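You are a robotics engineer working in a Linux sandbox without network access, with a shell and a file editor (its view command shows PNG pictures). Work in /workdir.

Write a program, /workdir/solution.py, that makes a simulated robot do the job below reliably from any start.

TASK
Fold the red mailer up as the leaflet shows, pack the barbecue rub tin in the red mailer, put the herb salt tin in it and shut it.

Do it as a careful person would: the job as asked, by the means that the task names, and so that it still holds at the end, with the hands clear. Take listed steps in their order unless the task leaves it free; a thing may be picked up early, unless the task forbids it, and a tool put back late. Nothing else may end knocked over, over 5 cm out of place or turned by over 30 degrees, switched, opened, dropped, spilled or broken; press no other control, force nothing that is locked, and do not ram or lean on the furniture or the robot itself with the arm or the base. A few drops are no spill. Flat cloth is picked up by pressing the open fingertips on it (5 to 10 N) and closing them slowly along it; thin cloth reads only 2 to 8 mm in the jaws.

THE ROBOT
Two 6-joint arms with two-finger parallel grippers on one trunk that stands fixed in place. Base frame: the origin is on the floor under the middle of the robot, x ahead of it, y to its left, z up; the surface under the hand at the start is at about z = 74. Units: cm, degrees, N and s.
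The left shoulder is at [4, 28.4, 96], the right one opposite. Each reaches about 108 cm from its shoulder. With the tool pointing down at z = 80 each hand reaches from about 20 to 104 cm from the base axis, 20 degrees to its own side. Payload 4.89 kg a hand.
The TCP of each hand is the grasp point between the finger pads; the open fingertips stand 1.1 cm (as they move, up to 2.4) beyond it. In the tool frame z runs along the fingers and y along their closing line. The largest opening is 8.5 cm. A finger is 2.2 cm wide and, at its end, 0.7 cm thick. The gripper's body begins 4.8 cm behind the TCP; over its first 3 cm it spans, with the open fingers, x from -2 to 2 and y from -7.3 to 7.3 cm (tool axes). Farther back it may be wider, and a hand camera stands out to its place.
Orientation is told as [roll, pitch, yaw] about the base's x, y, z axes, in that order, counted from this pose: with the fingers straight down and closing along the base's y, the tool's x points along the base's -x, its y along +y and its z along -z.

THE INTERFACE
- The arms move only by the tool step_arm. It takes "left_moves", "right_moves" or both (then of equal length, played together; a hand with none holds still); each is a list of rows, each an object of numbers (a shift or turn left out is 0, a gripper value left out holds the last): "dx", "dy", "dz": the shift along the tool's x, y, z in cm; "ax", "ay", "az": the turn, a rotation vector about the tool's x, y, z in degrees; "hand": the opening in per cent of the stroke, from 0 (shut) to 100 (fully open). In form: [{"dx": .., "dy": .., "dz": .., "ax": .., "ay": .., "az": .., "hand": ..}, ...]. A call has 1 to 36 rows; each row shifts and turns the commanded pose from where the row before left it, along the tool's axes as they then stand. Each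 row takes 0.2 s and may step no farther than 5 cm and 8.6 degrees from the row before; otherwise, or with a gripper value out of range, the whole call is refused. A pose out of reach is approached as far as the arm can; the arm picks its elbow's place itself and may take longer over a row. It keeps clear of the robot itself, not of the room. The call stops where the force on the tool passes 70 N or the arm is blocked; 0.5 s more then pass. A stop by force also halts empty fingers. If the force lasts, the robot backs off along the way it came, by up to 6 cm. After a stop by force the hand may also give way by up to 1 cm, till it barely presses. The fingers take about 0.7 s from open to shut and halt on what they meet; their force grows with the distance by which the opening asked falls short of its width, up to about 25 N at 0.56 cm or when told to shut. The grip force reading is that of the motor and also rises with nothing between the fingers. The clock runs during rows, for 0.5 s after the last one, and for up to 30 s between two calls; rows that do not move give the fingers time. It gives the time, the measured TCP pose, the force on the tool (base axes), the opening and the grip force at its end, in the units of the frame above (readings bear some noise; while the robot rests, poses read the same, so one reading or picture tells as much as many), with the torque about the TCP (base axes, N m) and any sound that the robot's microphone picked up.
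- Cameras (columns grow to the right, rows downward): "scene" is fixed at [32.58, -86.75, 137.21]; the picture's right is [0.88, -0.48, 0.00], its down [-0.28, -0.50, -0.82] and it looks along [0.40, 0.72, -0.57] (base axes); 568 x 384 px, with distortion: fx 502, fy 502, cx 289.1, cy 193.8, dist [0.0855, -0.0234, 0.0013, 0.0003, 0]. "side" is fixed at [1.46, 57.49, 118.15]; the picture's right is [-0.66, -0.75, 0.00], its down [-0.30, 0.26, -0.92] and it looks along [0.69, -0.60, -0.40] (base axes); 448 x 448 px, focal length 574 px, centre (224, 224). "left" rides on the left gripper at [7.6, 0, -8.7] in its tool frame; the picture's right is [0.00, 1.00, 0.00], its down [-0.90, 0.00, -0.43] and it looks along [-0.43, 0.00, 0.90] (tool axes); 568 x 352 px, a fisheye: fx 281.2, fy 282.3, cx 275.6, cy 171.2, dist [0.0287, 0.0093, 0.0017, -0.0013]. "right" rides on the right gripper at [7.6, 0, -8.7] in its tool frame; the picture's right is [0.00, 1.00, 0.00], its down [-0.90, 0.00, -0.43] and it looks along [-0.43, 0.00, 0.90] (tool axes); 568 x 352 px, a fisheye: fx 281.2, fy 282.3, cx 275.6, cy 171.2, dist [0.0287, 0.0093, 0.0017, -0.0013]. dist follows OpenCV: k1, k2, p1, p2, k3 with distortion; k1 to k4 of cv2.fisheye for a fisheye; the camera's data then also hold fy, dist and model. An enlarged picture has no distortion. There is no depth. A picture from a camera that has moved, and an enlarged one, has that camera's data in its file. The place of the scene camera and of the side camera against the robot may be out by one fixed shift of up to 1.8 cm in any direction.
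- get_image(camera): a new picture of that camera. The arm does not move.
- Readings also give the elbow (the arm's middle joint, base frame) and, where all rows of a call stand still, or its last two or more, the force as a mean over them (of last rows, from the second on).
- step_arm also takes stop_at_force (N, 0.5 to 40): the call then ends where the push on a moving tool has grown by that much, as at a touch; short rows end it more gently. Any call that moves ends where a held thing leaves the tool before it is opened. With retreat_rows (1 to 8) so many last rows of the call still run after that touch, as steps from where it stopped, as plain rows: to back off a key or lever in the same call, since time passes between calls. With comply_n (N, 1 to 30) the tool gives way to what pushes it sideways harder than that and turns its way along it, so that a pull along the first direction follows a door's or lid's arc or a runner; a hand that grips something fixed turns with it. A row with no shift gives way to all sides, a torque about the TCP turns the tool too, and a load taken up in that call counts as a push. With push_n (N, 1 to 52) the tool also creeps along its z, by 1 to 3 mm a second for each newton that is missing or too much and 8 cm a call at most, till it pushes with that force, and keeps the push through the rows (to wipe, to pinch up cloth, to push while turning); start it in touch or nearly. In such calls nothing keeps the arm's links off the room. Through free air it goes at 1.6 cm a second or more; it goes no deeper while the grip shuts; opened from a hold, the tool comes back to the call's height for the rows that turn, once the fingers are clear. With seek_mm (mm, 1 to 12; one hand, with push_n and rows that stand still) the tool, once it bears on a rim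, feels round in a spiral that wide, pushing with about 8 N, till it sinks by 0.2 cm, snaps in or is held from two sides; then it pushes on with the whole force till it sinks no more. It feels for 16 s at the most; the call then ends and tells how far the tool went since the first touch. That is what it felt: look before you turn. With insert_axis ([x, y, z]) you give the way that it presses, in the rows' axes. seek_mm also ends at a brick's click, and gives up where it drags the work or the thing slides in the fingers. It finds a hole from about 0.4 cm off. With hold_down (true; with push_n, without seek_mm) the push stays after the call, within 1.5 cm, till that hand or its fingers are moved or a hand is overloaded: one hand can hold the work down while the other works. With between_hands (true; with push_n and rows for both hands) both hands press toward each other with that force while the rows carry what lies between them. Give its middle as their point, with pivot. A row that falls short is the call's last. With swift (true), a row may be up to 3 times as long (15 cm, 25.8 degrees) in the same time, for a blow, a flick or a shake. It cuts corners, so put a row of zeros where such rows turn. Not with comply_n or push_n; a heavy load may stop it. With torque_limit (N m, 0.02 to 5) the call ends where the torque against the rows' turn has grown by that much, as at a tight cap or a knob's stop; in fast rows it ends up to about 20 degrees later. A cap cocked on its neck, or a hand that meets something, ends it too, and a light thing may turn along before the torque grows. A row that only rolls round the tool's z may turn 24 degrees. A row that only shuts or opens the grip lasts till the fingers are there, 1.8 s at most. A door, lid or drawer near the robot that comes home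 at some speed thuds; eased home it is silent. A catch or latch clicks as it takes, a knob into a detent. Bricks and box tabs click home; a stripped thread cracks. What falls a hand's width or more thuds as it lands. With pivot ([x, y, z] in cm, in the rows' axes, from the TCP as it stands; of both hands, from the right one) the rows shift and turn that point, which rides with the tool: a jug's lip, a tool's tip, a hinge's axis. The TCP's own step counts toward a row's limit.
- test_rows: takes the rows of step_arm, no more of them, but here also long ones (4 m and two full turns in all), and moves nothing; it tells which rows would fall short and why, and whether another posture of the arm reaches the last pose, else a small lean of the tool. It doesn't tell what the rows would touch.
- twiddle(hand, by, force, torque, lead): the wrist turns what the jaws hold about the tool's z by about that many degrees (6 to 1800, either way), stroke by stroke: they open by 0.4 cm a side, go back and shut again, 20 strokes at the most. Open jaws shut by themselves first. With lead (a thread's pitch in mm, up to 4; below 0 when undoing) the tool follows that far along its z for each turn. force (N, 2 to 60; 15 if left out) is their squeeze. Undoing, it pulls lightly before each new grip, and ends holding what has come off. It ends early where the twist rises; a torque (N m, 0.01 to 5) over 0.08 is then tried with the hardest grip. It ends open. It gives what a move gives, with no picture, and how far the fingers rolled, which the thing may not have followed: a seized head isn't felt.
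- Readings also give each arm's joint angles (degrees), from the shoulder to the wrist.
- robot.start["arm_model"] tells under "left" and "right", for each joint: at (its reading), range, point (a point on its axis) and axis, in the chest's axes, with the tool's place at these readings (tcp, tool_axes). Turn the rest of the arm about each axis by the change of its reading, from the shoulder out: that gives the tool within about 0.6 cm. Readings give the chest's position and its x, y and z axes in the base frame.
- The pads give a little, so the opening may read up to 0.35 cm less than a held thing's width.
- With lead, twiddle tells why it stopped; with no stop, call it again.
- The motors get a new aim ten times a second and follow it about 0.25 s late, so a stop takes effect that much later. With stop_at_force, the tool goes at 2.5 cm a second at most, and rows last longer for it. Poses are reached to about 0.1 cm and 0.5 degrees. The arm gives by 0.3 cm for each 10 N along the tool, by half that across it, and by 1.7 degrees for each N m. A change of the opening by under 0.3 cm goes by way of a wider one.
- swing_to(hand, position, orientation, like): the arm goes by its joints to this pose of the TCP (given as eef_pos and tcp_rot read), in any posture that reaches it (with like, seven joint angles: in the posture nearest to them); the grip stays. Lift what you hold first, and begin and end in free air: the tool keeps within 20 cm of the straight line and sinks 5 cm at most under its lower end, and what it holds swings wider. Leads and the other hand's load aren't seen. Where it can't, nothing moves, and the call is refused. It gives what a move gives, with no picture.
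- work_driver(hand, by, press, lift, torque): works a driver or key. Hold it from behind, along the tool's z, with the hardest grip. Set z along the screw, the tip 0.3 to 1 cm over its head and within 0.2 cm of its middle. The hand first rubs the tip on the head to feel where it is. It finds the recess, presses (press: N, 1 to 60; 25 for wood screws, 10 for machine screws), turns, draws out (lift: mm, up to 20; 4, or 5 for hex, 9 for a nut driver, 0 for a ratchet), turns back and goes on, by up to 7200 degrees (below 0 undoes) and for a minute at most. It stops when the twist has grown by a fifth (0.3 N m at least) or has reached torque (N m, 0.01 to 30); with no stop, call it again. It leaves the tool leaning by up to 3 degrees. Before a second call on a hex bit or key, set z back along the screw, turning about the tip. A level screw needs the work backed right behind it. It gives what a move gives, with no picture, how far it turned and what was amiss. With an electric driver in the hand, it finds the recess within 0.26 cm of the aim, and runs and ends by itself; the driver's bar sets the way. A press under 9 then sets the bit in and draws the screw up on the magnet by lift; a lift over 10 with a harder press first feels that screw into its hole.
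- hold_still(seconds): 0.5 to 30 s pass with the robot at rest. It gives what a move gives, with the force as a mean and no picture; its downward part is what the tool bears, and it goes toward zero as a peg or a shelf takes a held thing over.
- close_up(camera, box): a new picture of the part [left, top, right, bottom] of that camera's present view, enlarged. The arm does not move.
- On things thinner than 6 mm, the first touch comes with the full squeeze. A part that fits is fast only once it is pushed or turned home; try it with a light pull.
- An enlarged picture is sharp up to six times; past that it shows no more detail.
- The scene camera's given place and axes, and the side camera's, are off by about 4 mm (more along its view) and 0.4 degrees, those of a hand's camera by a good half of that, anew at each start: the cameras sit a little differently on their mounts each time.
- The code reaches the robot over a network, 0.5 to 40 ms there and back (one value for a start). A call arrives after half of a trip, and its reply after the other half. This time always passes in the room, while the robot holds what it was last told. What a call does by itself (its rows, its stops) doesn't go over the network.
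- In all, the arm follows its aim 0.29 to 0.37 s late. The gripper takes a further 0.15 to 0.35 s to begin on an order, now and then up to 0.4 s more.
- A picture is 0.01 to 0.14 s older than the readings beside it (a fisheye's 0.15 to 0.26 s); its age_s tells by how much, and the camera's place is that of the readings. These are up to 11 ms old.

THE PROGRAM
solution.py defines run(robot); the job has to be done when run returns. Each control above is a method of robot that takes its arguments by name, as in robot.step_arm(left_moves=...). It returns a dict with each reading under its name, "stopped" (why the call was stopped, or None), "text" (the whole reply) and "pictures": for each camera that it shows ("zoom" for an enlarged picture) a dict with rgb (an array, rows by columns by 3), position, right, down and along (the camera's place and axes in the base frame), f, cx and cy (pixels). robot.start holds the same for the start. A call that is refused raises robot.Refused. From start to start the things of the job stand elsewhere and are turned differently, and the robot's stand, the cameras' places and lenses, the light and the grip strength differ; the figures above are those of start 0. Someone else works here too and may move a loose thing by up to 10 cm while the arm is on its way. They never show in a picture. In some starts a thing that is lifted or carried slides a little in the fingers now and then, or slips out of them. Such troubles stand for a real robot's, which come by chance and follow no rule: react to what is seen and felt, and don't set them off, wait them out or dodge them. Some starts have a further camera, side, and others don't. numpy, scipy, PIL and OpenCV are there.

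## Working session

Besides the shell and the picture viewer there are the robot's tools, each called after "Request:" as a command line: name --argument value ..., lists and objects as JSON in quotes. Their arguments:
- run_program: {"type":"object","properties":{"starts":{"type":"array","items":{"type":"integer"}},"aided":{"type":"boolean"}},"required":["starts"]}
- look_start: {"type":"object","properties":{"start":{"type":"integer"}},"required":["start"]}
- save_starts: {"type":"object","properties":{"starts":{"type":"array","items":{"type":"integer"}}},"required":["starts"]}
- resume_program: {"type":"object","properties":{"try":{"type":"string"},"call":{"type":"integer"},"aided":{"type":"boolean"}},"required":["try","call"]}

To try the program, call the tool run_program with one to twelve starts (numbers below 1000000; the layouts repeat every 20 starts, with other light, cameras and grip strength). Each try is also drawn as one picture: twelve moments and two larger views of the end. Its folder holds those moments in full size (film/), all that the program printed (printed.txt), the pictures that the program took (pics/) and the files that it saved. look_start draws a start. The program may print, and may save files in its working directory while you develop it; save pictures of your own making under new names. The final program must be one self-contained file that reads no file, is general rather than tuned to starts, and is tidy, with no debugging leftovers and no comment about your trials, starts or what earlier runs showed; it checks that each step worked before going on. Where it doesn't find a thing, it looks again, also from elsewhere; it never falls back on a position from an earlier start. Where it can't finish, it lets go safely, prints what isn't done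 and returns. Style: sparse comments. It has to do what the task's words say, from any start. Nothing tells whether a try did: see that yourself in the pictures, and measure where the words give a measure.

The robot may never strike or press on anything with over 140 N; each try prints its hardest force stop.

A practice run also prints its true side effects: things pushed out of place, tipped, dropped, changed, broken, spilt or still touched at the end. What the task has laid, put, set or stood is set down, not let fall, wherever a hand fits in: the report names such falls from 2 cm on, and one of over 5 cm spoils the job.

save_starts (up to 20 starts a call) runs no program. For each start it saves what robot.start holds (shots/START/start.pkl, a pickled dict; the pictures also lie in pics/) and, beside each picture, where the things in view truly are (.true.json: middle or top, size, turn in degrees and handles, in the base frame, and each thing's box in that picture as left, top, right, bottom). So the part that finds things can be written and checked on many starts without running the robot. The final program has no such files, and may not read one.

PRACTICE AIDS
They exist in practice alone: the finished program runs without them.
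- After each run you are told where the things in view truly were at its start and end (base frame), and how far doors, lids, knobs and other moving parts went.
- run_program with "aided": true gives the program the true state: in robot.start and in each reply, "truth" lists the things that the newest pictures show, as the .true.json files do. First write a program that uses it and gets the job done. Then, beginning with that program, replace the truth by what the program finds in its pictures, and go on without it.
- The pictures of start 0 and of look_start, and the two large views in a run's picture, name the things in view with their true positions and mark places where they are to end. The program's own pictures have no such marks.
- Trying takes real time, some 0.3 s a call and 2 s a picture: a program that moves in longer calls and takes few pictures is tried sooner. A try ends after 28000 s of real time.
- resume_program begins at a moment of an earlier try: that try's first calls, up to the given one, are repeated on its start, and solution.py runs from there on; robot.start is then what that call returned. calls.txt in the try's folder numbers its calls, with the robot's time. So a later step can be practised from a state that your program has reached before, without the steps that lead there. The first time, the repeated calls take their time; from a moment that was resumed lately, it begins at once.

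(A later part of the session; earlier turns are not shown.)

```bash
cd /workdir && for s in 62 96 64; do echo == $s; grep -B7 -A6 -E '  ! .*(70|force)' runs/058_start$s/log.txt | cut -c1-200; done
```

```text
== 62
 58 91s pry:623<pry:1117   l0.00 r0.00[-7 -2 26]
 59 92s pry:624<pry:1117   l0.00 r0.00[-5 -2 25]
 60 94s pry:625<pry:1117   l0.00[0 8 2] r0.00[-5 -3 26]
 61 96s pry:628<pry:1117 (46.9, 7.0, -169.0) f=45.0 l0.00[-4 18 11] r0.00[-3 -7 24]
 62 99s pry:629<pry:1117  f=17.4 l0.00 r0.00[-4 -7 25]
# 63 pry mis 0.004 [46.73  6.92] -168.5 err [-0.17 -0.08] 0.5 f=19(17)
 64 101s front_wall:647<act:1125   l0.00 r0.00[ 0 -1  4]
  ! 64 stopped in row 6 (left hand): the force on the tool passed its limit at 70 N (the readings are from after the stop); the
## FAILED Failed('stopped in row 6 (left hand): the force on the tool passed its limit at 70 N (the readings are from after the stop); the commanded pose is now
 65 103s withdraw:539<back_off:546   l1.48 r0.00
 66 104s withdraw:540<back_off:546   l1.48 r0.00
 67 106s withdraw:539<back_off:546   l1.48 r1.51
 68 107s withdraw:540<back_off:546   l1.48 r1.51
 69 112s views_from:442<look:483   l0.01 r0.00
== 96
# 263 tin herb [ 52.  -43.9] 0 err [0.1 0. ] 0
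 264 518s pick:820<pack:893   l0.00 r8.36
# 265 tin herb [ 52.  -43.9] 0 err [0.1 0. ] 0
 266 519s pick:832<pack:893   l0.00 r8.36
 267 521s pick:833<pack:893   l0.00 r8.36
 268 523s pick:835<pack:893   l0.00 r5.40
 269 524s carry:850<pack:897   l0.00 r3.37[0 2 4]
  ! 269 stopped in row 6 (right hand): the force on the tool passed its limit at 70 N (the readings are from after the stop); th
 270 525s set_down:845<carry:854   l0.00 r0.00
 271 527s set_down:846<carry:854   l0.00 r6.40
## FAILED Failed('stopped in row 6 (right hand): the force on the tool passed its limit at 70 N (the readings are from after the stop); the commanded pose is no
 272 529s withdraw:539<back_off:546   l0.00 r7.88
 273 530s withdraw:540<back_off:546   l0.00 r7.88
 274 533s views_from:442<overview:446   l8.47 r8.46
== 64
 88 174s pinch:529<lift_lid:672  l=2.0 t=36.7 l0.29[ 0 -4  0] r0.00[-4  4 29]
 89 177s lift_lid:673<back_wall:694 (65.1, -5.5, -15.0) f=96.1 b=96.8 l=6.6 t=-18.6 Ro=1.5 l0.31[-6  4  2] r0.00[-1  3 29]
 90 181s lift_lid:674<back_wall:694   l0.31[-6  2  1] r0.00[ 0  2 29]
 91 182s lift_lid:675<back_wall:694  b=53.2 l=2.8 t=6.8 l0.31 r0.00[-1  2 28]
 92 184s withdraw:539<lift_lid:677  f=94.4 t=4.1 l2.98 r0.00[ 0  2 29]
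 93 185s withdraw:540<lift_lid:677  f=93.3 b=47.5 l=0.8 l2.98 r0.00[ 0  2 28]
 94 187s lift_lid:678<back_wall:694 (65.2, -5.5, -15.0) f=89.0 b=46.3 l0.00 r0.00[-2 -1  5]
  ! 94 stopped in row 3 (right hand): the force on the tool passed its limit at 70 N (the readings are from after the stop); th
## FAILED Failed('stopped in row 3 (right hand): the force on the tool passed its limit at 70 N (the readings are from after the stop); the commanded pose is no
 95 190s withdraw:539<back_off:546   l1.48 r0.00[-1 -1  4]
 96 191s withdraw:540<back_off:546   l1.48 r0.00[-1  0  4]
 97 193s withdraw:539<back_off:546 (65.0, -5.4, -15.0) Ro=0.4 l1.48 r1.48[ 1 -1  4]
 98 194s withdraw:540<back_off:546   l1.48 r1.48
 99 198s views_from:442<look:483   l0.00 r0.00
```

```bash
cd /workdir && cat dev/final.sh && wc -l dev/m0.py dev/v.py dev/j.py && cat dev/j.py
```

```text
cd /workdir
{ cat <<'H'
"""Folds the red mailer as its leaflet shows, packs the two tins and shuts the lid.

The hand cameras' pictures are matched with a hinged model of the blank, and each step is repeated until a new look
shows it done. Card springs back, so every crease is bent well past square and held there for a moment.
On the mailer, u runs along the length and v toward the lid; a panel's angle is 0 when flat and 90 when folded.
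"""
H
cat dev/m0.py dev/v.py dev/j.py; printf '\n\ndef run(robot):\n    Job(robot).work()\n'; } > solution.py
python3 -c "import solution"; wc -l solution.py
  191 dev/m0.py
  233 dev/v.py
  617 dev/j.py
 1041 total


class Job:
    def __init__(self, robot):
        self.robot, self.arms = robot, Arms(robot)
        self.mount = {h: np.zeros(3) for h in HANDS}
        self.box = self.table = None
        self.tins, self.latched = {}, set()

    # Looking

    def view(self, h):
        picture = dict(self.robot.get_image(camera=h)['pictures'][h])
        picture['position'] = picture['position'] + self.arms.pose(h)[1] @ self.mount[h]
        return View(picture)

    def views_from(self, poses):
        self.arms.go({h: self.arms.via(h, pose, 26) for h, pose in poses.items()}, rest=2)
        return [self.view(h) for h in poses]

    def overview(self, x, y, lean):
        return self.views_from({h: at(vec(x, y * SIDE[h], TABLE + 30), tool(-X, X, lean), STROKE) for h in HANDS})

    def survey(self):
        views = self.overview(60, 24, 25)
        for h, view in zip(HANDS, views):
            self.mount[h] = mount_error(view, *self.arms.pose(h), self.arms.gap(h))
        views = [self.view(h) for h in HANDS] + self.overview(62, 24, -10)
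        self.table = find_table(views)
        self.box = find_blank(views) or find_blank(self.overview(55, 16, 5))
        if not self.box:
            raise Failed('the mailer is not in sight')
        for name in TINS:
            self.find(name, views)

    def find(self, name, views=()):
        tin = find_tin(views, TINS[name])
        for place in ((58, 38, 10), (68, 38, -10), (58, 16, 10), (68, 16, -10)):
            tin = tin or find_tin(self.overview(*place), TINS[name])
        if not tin:
            raise Failed(f'the {name} is not in sight')
        self.tins[name] = tin

    def watch(self, h, lean=25, distance=27):
        R = tool(-X, SIDE[h] * Y, lean)
        middle = self.box(0, 3 if self.box.angle['back'] > 30 else 8, 3)
        return at(middle + 5 * SIDE[h] * Y - distance * R[:, 2], R)

    def aside(self, h):
        return self.arms.via(h, self.watch(h, 42, 34), 26)

    def look(self, before, parts):
        """Measures the mailer anew, starting both from what a step should have left and from what was before it."""
        walls = [] if len(self.latched) == 2 else ['front', 'back']
        free = [*walls, 'lid', 'tuck', *parts]
        # A gap under the lid shows only from low down.
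        first = 55 if self.box.elevation > 150 else 25
        for lean, reach, limit in ((first, 1, .06), (38, 4, .08), (15, 4, .12)):
            views = self.views_from({h: self.watch(h, lean) for h in HANDS})
            box, score = fit(views, self.box, free, reach)
            if misfit(views, box) > .02:
                between = Mailer((before.c + box.c) / 2, before.yaw + wrap(box.yaw - before.yaw) / 2,
                                 {name: (before.angle[name] + self.box.angle[name]) / 2 for name in PANELS})
                for guess in (before, between):
                    other, value = fit(views, fit(views, guess, (), 4, 1)[0], free, 2)
                    if value > 1.005 * score:
                        box, score = other, value
            if misfit(views, box) > limit:
                fallen = Mailer(before.c, before.yaw, {**before.angle, 'base': 50, 'back': max(50, before.angle['back'])})
                fallen, value = fit(views, fit(views, fallen, (), 4, 1)[0], ['base', *free], 2)
                if value > score and fallen.angle['base'] > 30:
                    box = fallen
            if box.angle['back'] < 15 and box.elevation < 8:
                box.angle.update(back=0, lid=0, tuck=box.elevation + box.angle['tuck'])
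                box = fit(views, box, ['front', 'tuck', *parts])[0]
            self.box = box
            if misfit(views, box) < limit:
                return
        raise Failed('the mailer does not look as it should')

    def has_moved(self, h):
        view = self.view(h)
        box, score = fit([view], self.box, (), 2, .12)
        moved = np.linalg.norm(box.c - self.box.c) > 1 and score - view.score(self.box.polygons()) > .05 * view.red.sum()
        if moved:
            self.box = box
        return moved

    def approach(self, h, paths):
        """Moves to just short of the mailer, and makes sure with one hand's camera that it's still in its place."""
        self.arms.go(paths, rest=2)
        if self.has_moved(h):
            raise Failed('the mailer was moved')

    # Small motions

    def hold(self, h, point, R, others, height, newtons):
        arms = self.arms
        self.approach(h, {h: arms.via(h, at(point + 5 * Z, R), height), **others})
        arms.go({h: [at(point + 1.2 * Z, R)]})
        arms.go({h: [at(point + .3 * Z, R)]}, step=.5, stop_at_force=5)
        arms.push(h, -Z, newtons, hold_down=True)

    def pinch(self, h):
        self.arms.go({h: [self.arms.here(h, gap=0)]}, rest=3)
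        self.still_pinched(h)

    def still_pinched(self, h):
        if not .1 < self.arms.gap(h) < .75:
            raise Failed('no card between the fingers')

    def withdraw(self, h, length, gap=None):
        arms = self.arms
        if gap:
            arms.go({h: [arms.here(h, gap=gap)]}, rest=2)
        arms.go({h: [arms.here(h, -length * arms.aim[h][1][:, 2])]})

    def back_off(self):
        for h in HANDS:
            try:
                if self.arms.point(h)[2] < TABLE + 24:
                    self.withdraw(h, 9, self.arms.gap(h) + 1.5)
            except (Failed, self.robot.Refused):
                pass

    # Placing the mailer

    def flat_place(self):
        yaw = 0 if self.box.u[0] > 0 else 180
        return Place((self.table[0] + 13.5, -6 * cos(yaw)), yaw)

    def facing_place(self):
        return Place((np.clip(58, self.table[0] + 9, self.table[0] + 21), 0), -90)

    def lies_at(self, goal, turn, x, y):
        shift = abs(goal.c - self.box.c)
        return abs(wrap(goal.yaw - self.box.yaw)) < turn and shift[0] < x and shift[1] < y

    def drag(self):
        """Slides the flat blank under two fingertips, which go farther than it does as they slip."""
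        arms, box, goal = self.arms, self.box, self.flat_place()
        turn, shift = np.clip(2.1 * wrap(goal.yaw - box.yaw), -80, 80), 1.7 * (goal.c - box.c)
        shift *= 16 / max(16, np.linalg.norm(shift))
        start = box(0, 8.5 * (box.v @ rot(Z, -turn / 2) @ Y) ** 2)
        end = box.c + shift + rot(Z, turn) @ (start - box.c)
        end[0] = max(end[0], self.table[0] + 3 + 12 * abs(sin(turn / 2)))

        def press(h, t, z):
            out = SIDE[h] * rot(Z, (t - .5) * turn) @ Y
            return at(start + t * (end - start) + 12 * out + z * Z, tool(out, out, 15), 0, CORNER * (-1, 1, 1))
        self.approach('left', {h: arms.via(h, press(h, 0, 7), 9) for h in HANDS})
        arms.go({h: [press(h, 0, 1.3)] for h in HANDS})
        arms.go({h: [press(h, 0, -.1)] for h in HANDS}, step=.5)
        n = int(max(abs(turn) / 5, np.linalg.norm(end - start) / 1.5)) + 2
        arms.go({h: [press(h, t, -.1) for t in np.linspace(0, 1, n + 1)[1:]] for h in HANDS}, stop_at_force=25)
        self.box = box.changed((), np.r_[shift[:2], turn] * .45)

    def move_box(self, goal):
        arms, box = self.arms, self.box
        h = 'right' if box.v[1] > 0 else 'left'
        grip = lambda place, z, gap: at(place(0, -5.8, z), tool(SIDE[h] * place.u), gap)
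        self.approach(h, {h: arms.via(h, grip(box, 9, 4), 12), OTHER[h]: self.aside(OTHER[h])})
        arms.go({h: [grip(box, 3.2, 4)]})
        self.pinch(h)
        turn = wrap(goal.yaw - box.yaw)
        arms.go({h: [grip(Place(box.c + t * (goal.c - box.c), box.yaw + t * turn), 3.2, 0) for t in np.linspace(0, 1, 16)[1:]]})
        self.box = Mailer(goal.c, goal.yaw, box.angle)
        self.withdraw(h, 7, 3)

    def set_upright(self):
        """Rocks a mailer that has fallen back on its lid onto its base, by the top edge of the front wall."""
        arms, box = self.arms, self.box
        h, start = 'right' if box.v[1] > 0 else 'left', box.angle['base']
        behind = lambda a, off: at(box(3, 5.66 + off, -3) + 13 * box.slope(151 - a), tool(-box.v))
        self.approach(h, {h: arms.via(h, behind(start, 6), 22), OTHER[h]: self.aside(OTHER[h])})
        arms.go({h: [behind(a, 1) for a in np.linspace(start, 0, 9)] + [behind(0, 4)]}, step=1, rest=2)
        box.angle.update(base=0, front=88)

    def lay_out(self):
        # The nearer the blank lies, the squarer it must be to leave the arms room.
        self.achieve('lay the blank out', self.drag, lambda: self.lies_at(self.flat_place(), min(13, self.box.c[0] - 33), 2.5, 4))

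    def face(self):
        goal = self.facing_place()
        self.achieve('turn the mailer to the robot', partial(self.move_box, goal), lambda: self.lies_at(goal, 12, 3, 5))

    # Front and back wall

    def pry(self, h, name, u, v, radius):
        """Raises a flat panel by the friction of the fingers' side on its edge."""
        arms, out = self.arms, np.sign(v) * self.box.v
        R = tool(out)
        for _ in range(7):
            start = self.box.angle[name]
            if start > 16:
                return
            edge = self.box.on(name, u, v)
            edge[2] = TABLE
            arms.go({h: [at(edge + 1.2 * out + 2.5 * Z, R, 0, CORNER), at(edge + .7 * out + .5 * Z, R, 0, CORNER)]})
            arms.go({h: [at(edge + .6 * out + .02 * Z, R, 0, CORNER)]}, step=.3)
            arms.push(h, -out, 11)
            p, start = arms.aim[h][0], start if start > 5 else 0
            arc = lambda a: radius * (sin(a) * Z + cos(a) * out)
            arms.go({h: [(p + arc(a) - arc(start), R, 0) for a in np.linspace(start, 50, 8)[1:]]}, stop_at_force=30)
            arms.go({h: [arms.here(h, 3.5 * out), at(edge + 2 * out + 12 * Z, R, 0, CORNER)]}, rest=2)
            self.box = fit([self.view(h)], self.box, [name])[0]
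        raise Failed(f'the {name} does not come off the table')

    @staticmethod
    def on_wall(hinge, out, angle, lean):
        return touching(hinge + 4.4 * (cos(angle) * out + sin(angle) * Z), sin(angle) * out - cos(angle) * Z, tool(out, out, lean))

    def front_wall(self):
        if self.box.angle['front'] < 30:
            self.lay_out()
        arms, box = self.arms, self.box
        h = 'right' if box.v[1] > 0 else 'left'
        out = -box.v
        ready = arms.via(h, at(box(3, -14, 8), tool(out), 0, CORNER), 12)
        self.hold(OTHER[h], box(3, 2.5), tool(-out, -out, 30), {h: ready}, 12, 25)
        self.pry(h, 'front', 3, -11.95, 6.3)
        hinge, R = self.box(3, -5.66, .14), tool(out, out, 40)
        arms.go({h: [at(hinge + d * out + z * Z, R, 0, CORNER) for d, z in ((8, 5), (7.2, 1.3))]})
        arms.go({h: [at(hinge + 5 * out + 1.3 * Z, R, 0, CORNER)] +
                    [self.on_wall(hinge, out, a, np.clip(150 - a, 20, 40)) for a in np.linspace(30, 156, 16)]})
        arms.wait(8)
        arms.go({h: [self.on_wall(hinge, out, a, 20) for a in (120, 100, 80, 60)]})
        self.box.angle.update({'front': 88, ('front ear', -1): -25, ('front ear', 1): -25})

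    def lift_lid(self, h):
        """Pulls the lid up by its tuck, so that there is room for a finger behind the back wall."""
        arms, box = self.arms, self.box
        out, far = box.v, np.sign(box.u[0])
        near = -far * box.u
        low = np.sign(tool(near)[:, 1] @ out)
        crease = box.local(box.on('lid', 0, 22.91))
        start = np.degrees(np.arctan2(crease[2], crease[1] - 5.66))

        def grip(a, r, gap):
            point = box(-4 * far, 5.66, .14) + 17.2 * box.slope(a) + r * box.slope(40 + .45 * a)
            return at(point, tool(near, out, 50 - .45 * a), gap)
        if start < 6:
            start, R = 0, tool(near, out, 50)
            path = [at(box(-4 * far, v, z), R, 3.5, finger(3.5, low)) for v, z in ((31, 6), (29.2, .75), (26.8, .75), (25.6, 1.6))]
        else:
            path = arms.via(h, grip(start, 8, 7), 20)
        arms.go({h: path + [grip(start, 2.6, None)]})
        self.pinch(h)
        arms.go({h: [grip(a, 2.6, 0) for a in np.linspace(start, 105, 15)[1:]]})
        arms.wait(3)
        arms.go({h: [grip(a, 2.6, 0) for a in np.linspace(105, 58, 6)[1:]]})
        box.angle.update(back=49, lid=3, tuck=3)
        self.withdraw(h, 5.5, 3)
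        arms.go({h: [at(box(far, 27, 18), tool(near, out, 30))]})

    def back_wall(self):
        arms, box, goal = self.arms, self.box, self.flat_place()
        # The arm has no room to lift a lid that points toward the robot's body.
        if box.angle['back'] < 30 and not (self.lies_at(goal, 16, 4, 6) and box(0, 57)[0] > 41):
            return self.move_box(goal)
        h = 'left' if box.v[1] > 0 else 'right'
        g, out, far = OTHER[h], box.v, np.sign(box.u[0])
        ready = {h: arms.via(h, at(box(far, 31, 8 if box.elevation < 15 else 18), tool(out), 0, CORNER), 26)}
        if box.on('tuck', 0, 28.5)[2] < TABLE + 1.7:
            self.hold(g, box(far, 14), tool(-out, -out, 30), ready, 12, 25)
            self.pry(h, 'tuck', far, 28.55, 5.6)
            box, ready = self.box, {}
        self.hold(g, box(far, -2), tool(-out, -out, 18), ready, 5, 30)
        if box.angle['back'] < 30:
            self.lift_lid(h)
        hinge, R = box(far, 5.66, .14), tool(out, out, 44)
        arms.go({h: [at(box(far, 27, 8), R)]})
        arms.go({h: [at(box(far, 22, 2.2), R), at(box(far, 11, 2.2), R), self.on_wall(hinge, out, 50, 44)]}, step=2.5)
        arms.go({h: [self.on_wall(hinge, out, a, np.clip(160 - a, 32, 44)) for a in np.linspace(50, 151, 13)[1:]]})
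        arms.wait(8)
        box.angle.update(back=78, lid=-24, tuck=2)
        arms.go({h: [self.on_wall(hinge, out, a, 44) for a in (120, 100, 80, 60)] +
                    [at(box(far, 24, 4), R), at(box(-8 * far, 28, 14), tool(-far * box.u, out, 30))]})
        self.withdraw(g, 12)

    # Ears and side walls

    def ear(self, h, part):
        arms, box = self.arms, self.box
        end = 1 if part == 'back' else -1
        name, out, wall = (part + ' ear', -SIDE[h]), -SIDE[h] * box.u, end * box.v
        start, tilt = box.angle[name], rot(np.cross(Z, wall), 2)
        sag = (.1 + 3.5 * cos(box.angle[part])) * wall

        def grip(a, gap, shift=0):
            along = cos(a) * out - sin(a) * wall
            point = box(0, 5.66 * end, .14) + 10 * out + tilt @ (4 * along + 3 * Z)
            return at(point + shift, tilt @ tool(end * along, along, 22), gap)
        axis = grip(start, 0)[1][:, 2]
< truncated lines 311-321 >
...s(self, h):
        self.face()
        box, s = self.box, -SIDE[h]
        out = s * box.u
        ready = self.arms.via(h, at(box(17 * s, 3, 10), tool(out, out, 22)), 12)
        self.hold(OTHER[h], box(-14 * s, 0), tool(-out, -out, 25), {h: ready}, 12, 15)
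        for part in ('back', 'front'):
            if box.angle[part + ' ear', s] < 70:
                self.ear(h, part)

    def clamp(self, g, others, by_ear=False):
        """Takes the mailer by its front wall, or by a back ear so as to hold the back wall just short of upright.

        Returns the waypoint for a tilt of the mailer toward that hand and a further fold of the held wall."""
        arms, box = self.arms, self.box
        own = -SIDE[g] * box.u
        if by_ear:
            point, R = box(0, 3.3, 3.2) + 10 * own, tool(-box.v, -box.v, 8)
            end, upright = 1, np.clip(86.5 - box.angle['back'], 0, 12)
        else:
            point, R = box(0, -5.7, 3) + 3.5 * own, tool(own, own, 25)
            end, upright = -1, -1.5

        def held(tilt=0, fold=0):
            hinge, pivot = box(0, 5.66 * end, .14), box.c + 10.33 * own
            F, T = rot(end * box.u, upright + fold), rot(np.cross(Z, own), tilt)
            return at(pivot + T @ (hinge + F @ (point - hinge) - pivot), T @ F @ R)
        self.approach(g, {g: arms.via(g, at(point - 6 * R[:, 2], R, 3.5), 12), **others})
        arms.go({g: [at(point, R, 3.5)]})
        self.pinch(g)
        arms.go({g: [held()]})
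        return held

    def side_wall(self, h):
        self.face()
        arms, box = self.arms, self.box
        s, g = -SIDE[h], OTHER[h]
        out = s * box.u
        low = np.sign(tool(-box.v)[:, 1] @ out)
        sweep = lambda u, z, lean, gap: at(box(u * s, 2.7, z), tool(-box.v, out, lean), gap, finger(gap, low))
        astride = lambda u, z, lean, gap: at(box(u * s, 2.7, z), tool(-box.v, -box.v, lean), gap)
        held = self.clamp(g, {h: arms.via(h, sweep(26, 3, 45, 0), 12)}, by_ear=-s not in self.latched)
        if box.angle['top', s] + box.angle['inner', s] < 60:
            arms.go({g: [held(3), held(6)], h: [sweep(26, .75, 45, 0)]})
            arms.go({h: [sweep(21.5, .75, 45, 0), sweep(21, 2.5, 45, 0)]}, step=2)
            arms.go({g: [held(3), held()]})
            arms.go({h: [sweep(u, z, 45, 0) for u, z in ((18.5, 6), (15, 8.3), (11, 9), (8.3, 8.8))]}, step=2)
            arms.go({h: [sweep(12.5, 5.5, 50, 5.5)]}, rest=2)
        else:
            arms.go({h: [sweep(24, 2, 50, 8.5)]}, rest=3)
            arms.go({h: [sweep(u, z, 50, 8.5) for u, z in ((21, 1.2), (14, 1.3), (11.6, 3.2), (10.6, 4.3))]}, step=2)
        box.angle.update({('outer', s): 50, ('top', s): 45, ('inner', s): 55})
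        arms.go({h: [sweep(10.6, 4.3, lean, 5.5) for lean in (50, 41, 33, 25, 16, 8, 0)]}, step=1)
        arms.go({h: [astride(8.8, 3.8, 0, 5.5), astride(9, 3.6, 0, 3.5)]}, rest=2)
        arms.go({h: [astride(9.1, 2.8, 18, 3.5), astride(9.2, 1.9, 37, 3.5)]}, step=1)
        arms.clicks = 0
        for z, fold in ((1.9, 0), (1.9, -3), (1.6, 3), (2.2, -5), (1.9, 0)):
            arms.go({g: [held(0, fold)], h: [astride(10, z, 37, 2.5), astride(10, z, 37, 0)]}, rest=4)
            arms.go({h: [astride(10, z, 37, .75)]}, rest=3)
            arms.go({h: [astride(10, .7, 37, .75)]}, step=.2, stop_at_force=30)
            if arms.clicks > 1:
                break
        arms.go({h: [arms.here(h, gap=3)]}, rest=2)
        arms.go({h: [at(box(10 * s, 2, 11), tool(-box.v, -box.v, 30), 3)]})
        if arms.clicks:
            self.latched.add(s)
            box.angle.update({(part, s): 90 for part in ('outer', 'top', 'inner')}, back=90, front=91)
            # The tabs click just short of their seat, so the wall is pressed home from above.
            seat = lambda z: at(box(9.8 * s, 0, z), tool(-box.v, -box.v, 20), 0, CORNER * (-1, 1, 1))
            arms.go({h: [seat(9)]}, rest=3)
            arms.go({h: [seat(7.2)]})
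            arms.go({h: [seat(5.7)]}, step=.3, stop_at_force=22)
            arms.go({h: [seat(10)]})
        self.withdraw(g, 10, 3)

    # Tins

    def hand_for(self, name):
        return 'left' if self.tins[name].c[1] > self.box.c[1] else 'right'

    def tin_place(self, name):
        return self.box.local(self.tins[name].c)[:2]

    def pick(self, name):
        arms, h = self.arms, self.hand_for(name)

        def over(z):
            tin = self.tins[name]
            return at(tin(0, 0, z), tool(-tin.u if tin.u[0] > 0 else tin.u), 8.3)
        paths = {h: arms.via(h, over(10), 26), OTHER[h]: self.aside(OTHER[h])}
        for _ in range(6):
            arms.go(paths, rest=2)
            expected = self.tins[name]
            self.find(name, [self.view(h)])
            height = arms.point(h)[2] - TABLE
            if height > 12 or np.linalg.norm(self.tins[name].c - expected.c) > 2:
                paths = {h: arms.via(h, over(10), 10 if height < 12 else 26)}
            elif height > 6:
                paths = {h: [over(3.5)]}
            else:
                break
        else:
            raise Failed(f'the {name} does not stay in its place')
        arms.go({h: [over(2.5)]})
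        if not arms.go({h: [over(.1)]}, step=.5, stop_at_force=12):
            raise Failed(f'the fingers came down on the {name}')
        arms.go({h: [arms.here(h, gap=0)]}, rest=3)
        self.still_held(h)
        return h

    def still_held(self, h):
        if abs(self.arms.gap(h) - TIN[1]) > .5:
            raise Failed('no tin between the fingers')

    def set_down(self, h):
        arms = self.arms
        arms.go({h: [arms.here(h, (TABLE + .05 - arms.point(h)[2]) * Z)]}, step=.4, stop_at_force=4, carrying=True)
        arms.go({h: [arms.here(h, gap=6.4)]}, rest=2)

    def carry(self, h, path):
        try:
            self.arms.go({h: path}, step=3, rest=1, carrying=True)
            self.still_held(h)
        except Failed:
            if self.arms.gap(h) > 1.5:
                self.set_down(h)
            raise

    def see_tin(self, h, name):
        arms = self.arms
        arms.go({h: [arms.here(h, (TABLE + 14 - arms.point(h)[2]) * Z)]}, rest=2)
        self.find(name, [self.view(h)])

    def spot(self, name):
        """A place for a tin that is clear of the folding."""
        edge, right, left = self.table
        tin = self.tins[name]
        y = min(44, left - 4.5) if tin.c[1] > self.box.c[1] else max(-44, right + 4.5)
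        others = [other.c for key, other in self.tins.items() if key != name]
        places = [vec(x, y, TABLE) for x in (np.clip(tin.c[0], edge + 10, edge + 28), edge + 10, edge + 28)]
        return next((p for p in places if np.linalg.norm(p - others[0]) > 13), places[0])

    def is_parked(self, name):
        return abs(self.tins[name].c[1]) > abs(self.spot(name)[1]) - 1.5

    def park(self, name):
        h = self.pick(name)
        self.carry(h, [self.arms.here(h, 1.5 * Z), at(self.spot(name) + 1.6 * Z, tool(-X))])
        self.set_down(h)
        self.see_tin(h, name)

    def is_inside(self, name):
        return all(abs(self.tin_place(name)) < (9, 4.5))

    def is_packed(self, name, goal):
        return all(abs(self.tin_place(name) - (goal, .3)) < (.8, 1))

    def pack(self, name, goal):
        if self.is_inside(name):
            return self.draw(name, goal)
        u = self.tin_place(name)[0]
        if abs(u) < 19.5:
            # A tin that lies by the wall leaves no room for the hand.
            return self.move_box(Place(self.box(u - np.copysign(23, u), 0), self.box.yaw))
        arms, h = self.arms, self.pick(name)
        own, inside = -SIDE[h], np.clip(goal, -2.4, 2.4)
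        place = lambda u, z: at(self.box(u, .3, z), tool(-self.box.v))
        lane = max(24, abs(self.box.local(arms.point(h))[0]))
        self.carry(h, [arms.here(h, 1.5 * Z), place(lane * own, 1.6), place(24 * own, 1.6)])
        self.has_moved(OTHER[h])
        self.carry(h, [place(20 * own, 1.6), place(18 * own, 8.5), place(inside, 8.5), place(inside, 2.8)])
        self.set_down(h)
        self.see_tin(h, name)

    def draw(self, name, goal):
        """The hand is too wide to set a tin by the wall, so it is drawn there by a light touch on its lid."""
        arms, box, h = self.arms, self.box, self.hand_for(name)
        R = tool(-box.v)
        self.approach(OTHER[h], {h: arms.via(h, at(box(0, 0, 14), R), 26), OTHER[h]: self.aside(OTHER[h])})
        self.see_tin(h, name)
        if not self.is_inside(name):
            raise Failed(f'the {name} is not in the mailer')
        tin = self.tins[name]
        arms.go({h: [at(tin(0, 0, 9), R), at(tin(0, 0, 4.5), R)]})
        arms.go({h: [at(tin(0, 0, 1.5), R)]}, step=.5, stop_at_force=3)
        arms.push(h, -Z, 4)
        arms.go({h: [arms.here(h, box(goal, .3) - tin.c)]}, step=.5, rest=2, push_n=4)
        self.see_tin(h, name)

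    # Lid

    def wing(self, h):
        self.face()
        arms, box = self.arms, self.box
        name, out = ('wing', -SIDE[h]), -SIDE[h] * box.u
        start, elevation = box.angle[name], box.elevation

        def grip(a, gap, e, back=0):
            tilt = rot(np.cross(Z, box.v), 90 - e)
            along = cos(a) * out - sin(a) * box.v
            R = tilt @ tool(along, along, 22)
            return at(box.on_lid(0, e, 6.7) + 9.19 * out + 3.6 * tilt @ along - back * R[:, 2], R, gap)
        self.clamp(OTHER[h], {h: arms.via(h, grip(start, 5, elevation, 6), 22)})
        arms.go({h: [grip(start, 5, elevation)]})
        self.pinch(h)
        box.angle[name] = 45
        angles = np.linspace(start, 155, int((155 - start) / 7.5) + 2)[1:]
        arms.go({h: [grip(a, 0, np.interp(a - start, (0, 60), (elevation, 80))) for a in angles]})
        self.still_pinched(h)
        arms.wait(8)
        arms.go({h: [grip(a, 0, 80) for a in np.linspace(155, 94, 9)[1:]]})
        box.angle[name] = 88
        self.withdraw(h, 8, 3)
        self.withdraw(OTHER[h], 10, 3)

    def tuck(self):
        self.face()
        arms, box, h = self.arms, self.box, 'right'
        e, t = box.elevation, box.angle['tuck']

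        def grip(e, t, gap, back=0):
            R = tool(box.u, box.v, min(12, 90 - e - t))
            return at(box.on_lid(0, e, 10.97, t, 3) - back * R[:, 2], R, gap)
        self.approach('left', {'left': self.aside('left'), h: arms.via(h, grip(e, t, 6, 5), 26)})
        arms.go({h: [grip(e, t, 6)]})
        self.pinch(h)
        arms.go({h: [grip(e + k * (70 - e), t + k * (108 - t), 0) for k in np.linspace(0, 1, 16)[1:]]})
        self.still_pinched(h)
        arms.wait(4)
        arms.go({h: [grip(70 + 45 * k, 108 - 48 * k, 0) for k in np.linspace(0, 1, 8)[1:]] + [grip(e, 60, 0) for e in (109, 103, 97)]})
        box.angle.update(lid=4, tuck=58)
        self.withdraw(h, 6, 3)

    def shut(self):
        """One hand straddles the lid's front crease and steers the tuck in, the other backs the mailer up."""
        if self.box.elevation < 110:
            self.face()
        arms, box, h, g = self.arms, self.box, 'right', 'left'
        e, t = box.elevation, box.angle['tuck']
        back = np.sign(tool(box.u)[:, 1] @ box.v)
        top = lambda e: box.on_lid(0, e, 8.2) + .14 * box.slope(e - 90)
        press = lambda e, lean: at(top(e), tool(box.u, box.v, lean), 5, finger(5, back))

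        def straddle(e, t, off=0):
            front = box.on_lid(0, e, 10.97, t, 2.8) + (.14 + off) * box.slope(e + t - 90)
            gap = np.linalg.norm(front - top(e))
            return at(front, tool(box.u, box.v, min(25, 180 - e - t / 2)), gap, finger(gap, -back))
        self.approach(g, {g: self.aside(g), h: arms.via(h, straddle(e, t, 3) if e < 155 else press(155, -25), 26)})
        if e < 155:
            arms.go({h: [straddle(e + k * (135 - e), t + k * (85 - t)) for k in np.linspace(0, 1, 9)]})
            R = rot(box.u, -15) @ tool(-box.u, -box.u, 25)
            arms.go({g: arms.via(g, at(box(0, 8.5, 3), R), 16) + [at(box(0, 6.5, 3), R)]})
            way = (138, 96), (141, 106), (143, 115), (148, 115), (153, 114), (157, 111), (160, 108)
            arms.go({h: [straddle(*p) for p in way]}, step=.7)
        arms.go({h: [press(161, -25), press(163, -12)]}, step=.7, rest=2)
        arms.go({h: [press(e, -5) for e in (170, 175, 181)]}, step=.7, stop_at_force=20)
        arms.wait(8)
        box.angle.update(lid=84, tuck=89)
        arms.go({h: [arms.here(h, 12 * Z)], g: [arms.here(g, 12 * Z + 2 * box.v)]})
        arms.wait(3)

    # The whole job

    def achieve(self, what, action, done, parts=(), tin=None):
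        """Repeats a step until a fresh look shows it done."""
        trouble = ''
        for _ in range(8):
            if done() and self.box.stands:
                return
            before = self.box.changed((), np.zeros(3))
            try:
                (action if self.box.stands else self.set_upright)()
            except (Failed, self.robot.Refused) as error:
                trouble = f' ({error})'
                self.back_off()
                if tin:
                    self.find(tin)
            self.look(before, parts)
        if not (done() and self.box.stands):
            raise Failed(f'could not {what}{trouble}')

    def steps(self):
        bent = lambda least, *names: lambda: all(self.box.angle[name] > least for name in names)
        for name in TINS:
            yield f'move the {name} aside', partial(self.park, name), partial(self.is_parked, name), (), name
        yield 'raise the front wall', self.front_wall, bent(79, 'front'), [('front ear', -1), ('front ear', 1)]
        yield 'raise the back wall', self.back_wall, bent(67, 'back')
        for h in ('right', 'left'):
            ears = [(name, -SIDE[h]) for name in ('front ear', 'back ear')]
            yield f'fold the {h} ears in', partial(self.ears, h), bent(70, *ears), ears
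        for h in HANDS:
            s = -SIDE[h]
            parts = [(name, s) for name in ('outer', 'top', 'inner')]
            yield f'lock the {h} side wall', partial(self.side_wall, h), lambda: s in self.latched and bent(78, parts[0])(), parts
        for name, goal in zip(TINS, (-5.2, 2.4)):
            yield f'pack the {name}', partial(self.pack, name, goal), partial(self.is_packed, name, goal), (), name
        for h in HANDS:
            wing = 'wing', -SIDE[h]
            yield f'fold the {h} wing', partial(self.wing, h), bent(72, wing), [wing]
        yield 'fold the tuck', self.tuck, bent(35, 'tuck')
        yield 'shut the lid', self.shut, lambda: self.box.elevation > 176 and self.box.angle['tuck'] > 70

    def work(self):
        steps, what = self.steps(), 'find the things'
        try:
            self.survey()
            for what, *step in steps:
                self.achieve(what, *step)
        except (Failed, self.robot.Refused) as error:
            self.back_off()
            print(f'Stopped: {error}. Not done: ' + ', '.join([what] + [step[0] for step in steps]) + '.')
        else:
            print('Both tins are packed and the mailer is shut.')
```

```bash
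cd /workdir && ls
```

```text
dev
log.txt
pics
runs
shots
solution.py
start0
```

```bash
cd /workdir && cat dev/sum.sh; ls runs | tail -30; for d in runs/053* runs/058* runs/042* runs/040*; do echo -n "$d: "; grep -c "drag" $d/log.txt; done
```

```text
for d in "$@"; do echo "== $d"; grep -E '^## |  !|moved\? True|short by' $d/log.txt | cut -c1-130 | uniq -c | awk '$1>1 || /FAILED|!|True|short by/ || seen[$0]++'; grep -E ' look ' $d/log.txt | awk '{for(i=1;i<NF;i++) if($i=="mis" && $(i+1)>m) m=$(i+1)} END{print "max mis", m}'; done
053_start74
053_start80
053_start81
053_start83
053_start86
053_start88
053_start91
053_start99
054_start23000
054_start24006
054_start25002
054_start26004
054_start27005
054_start28007
054_start29009
054_start30010
054_start31012
054_start32015
054_start33016
054_start34018
055_start2
056_start2
057_start2
058_start0
058_start62
058_start64
058_start77
058_start79
058_start82
058_start96
runs/053_start74: 8
runs/053_start80: 8
runs/053_start81: 4
runs/053_start83: 4
runs/053_start86: 8
runs/053_start88: 20
runs/053_start91: 16
runs/053_start99: 8
runs/058_start0: 0
runs/058_start62: 4
runs/058_start64: 4
runs/058_start77: 32
runs/058_start79: 12
runs/058_start82: 4
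runs/058_start96: 4
runs/042_start40: 8
runs/042_start41: 4
runs/042_start46: 8
runs/042_start48: 8
runs/042_start51: 8
runs/042_start54: 4
runs/042_start55: 8
runs/042_start57: 8
runs/040_start22: 4
runs/040_start23: 4
runs/040_start24: 8
runs/040_start25: 4
runs/040_start27: 8
runs/040_start29: 8
runs/040_start30: 8
runs/040_start32: 4
runs/040_start33: 8
runs/040_start35: 8
runs/040_start36: 4
runs/040_start39: 8
```

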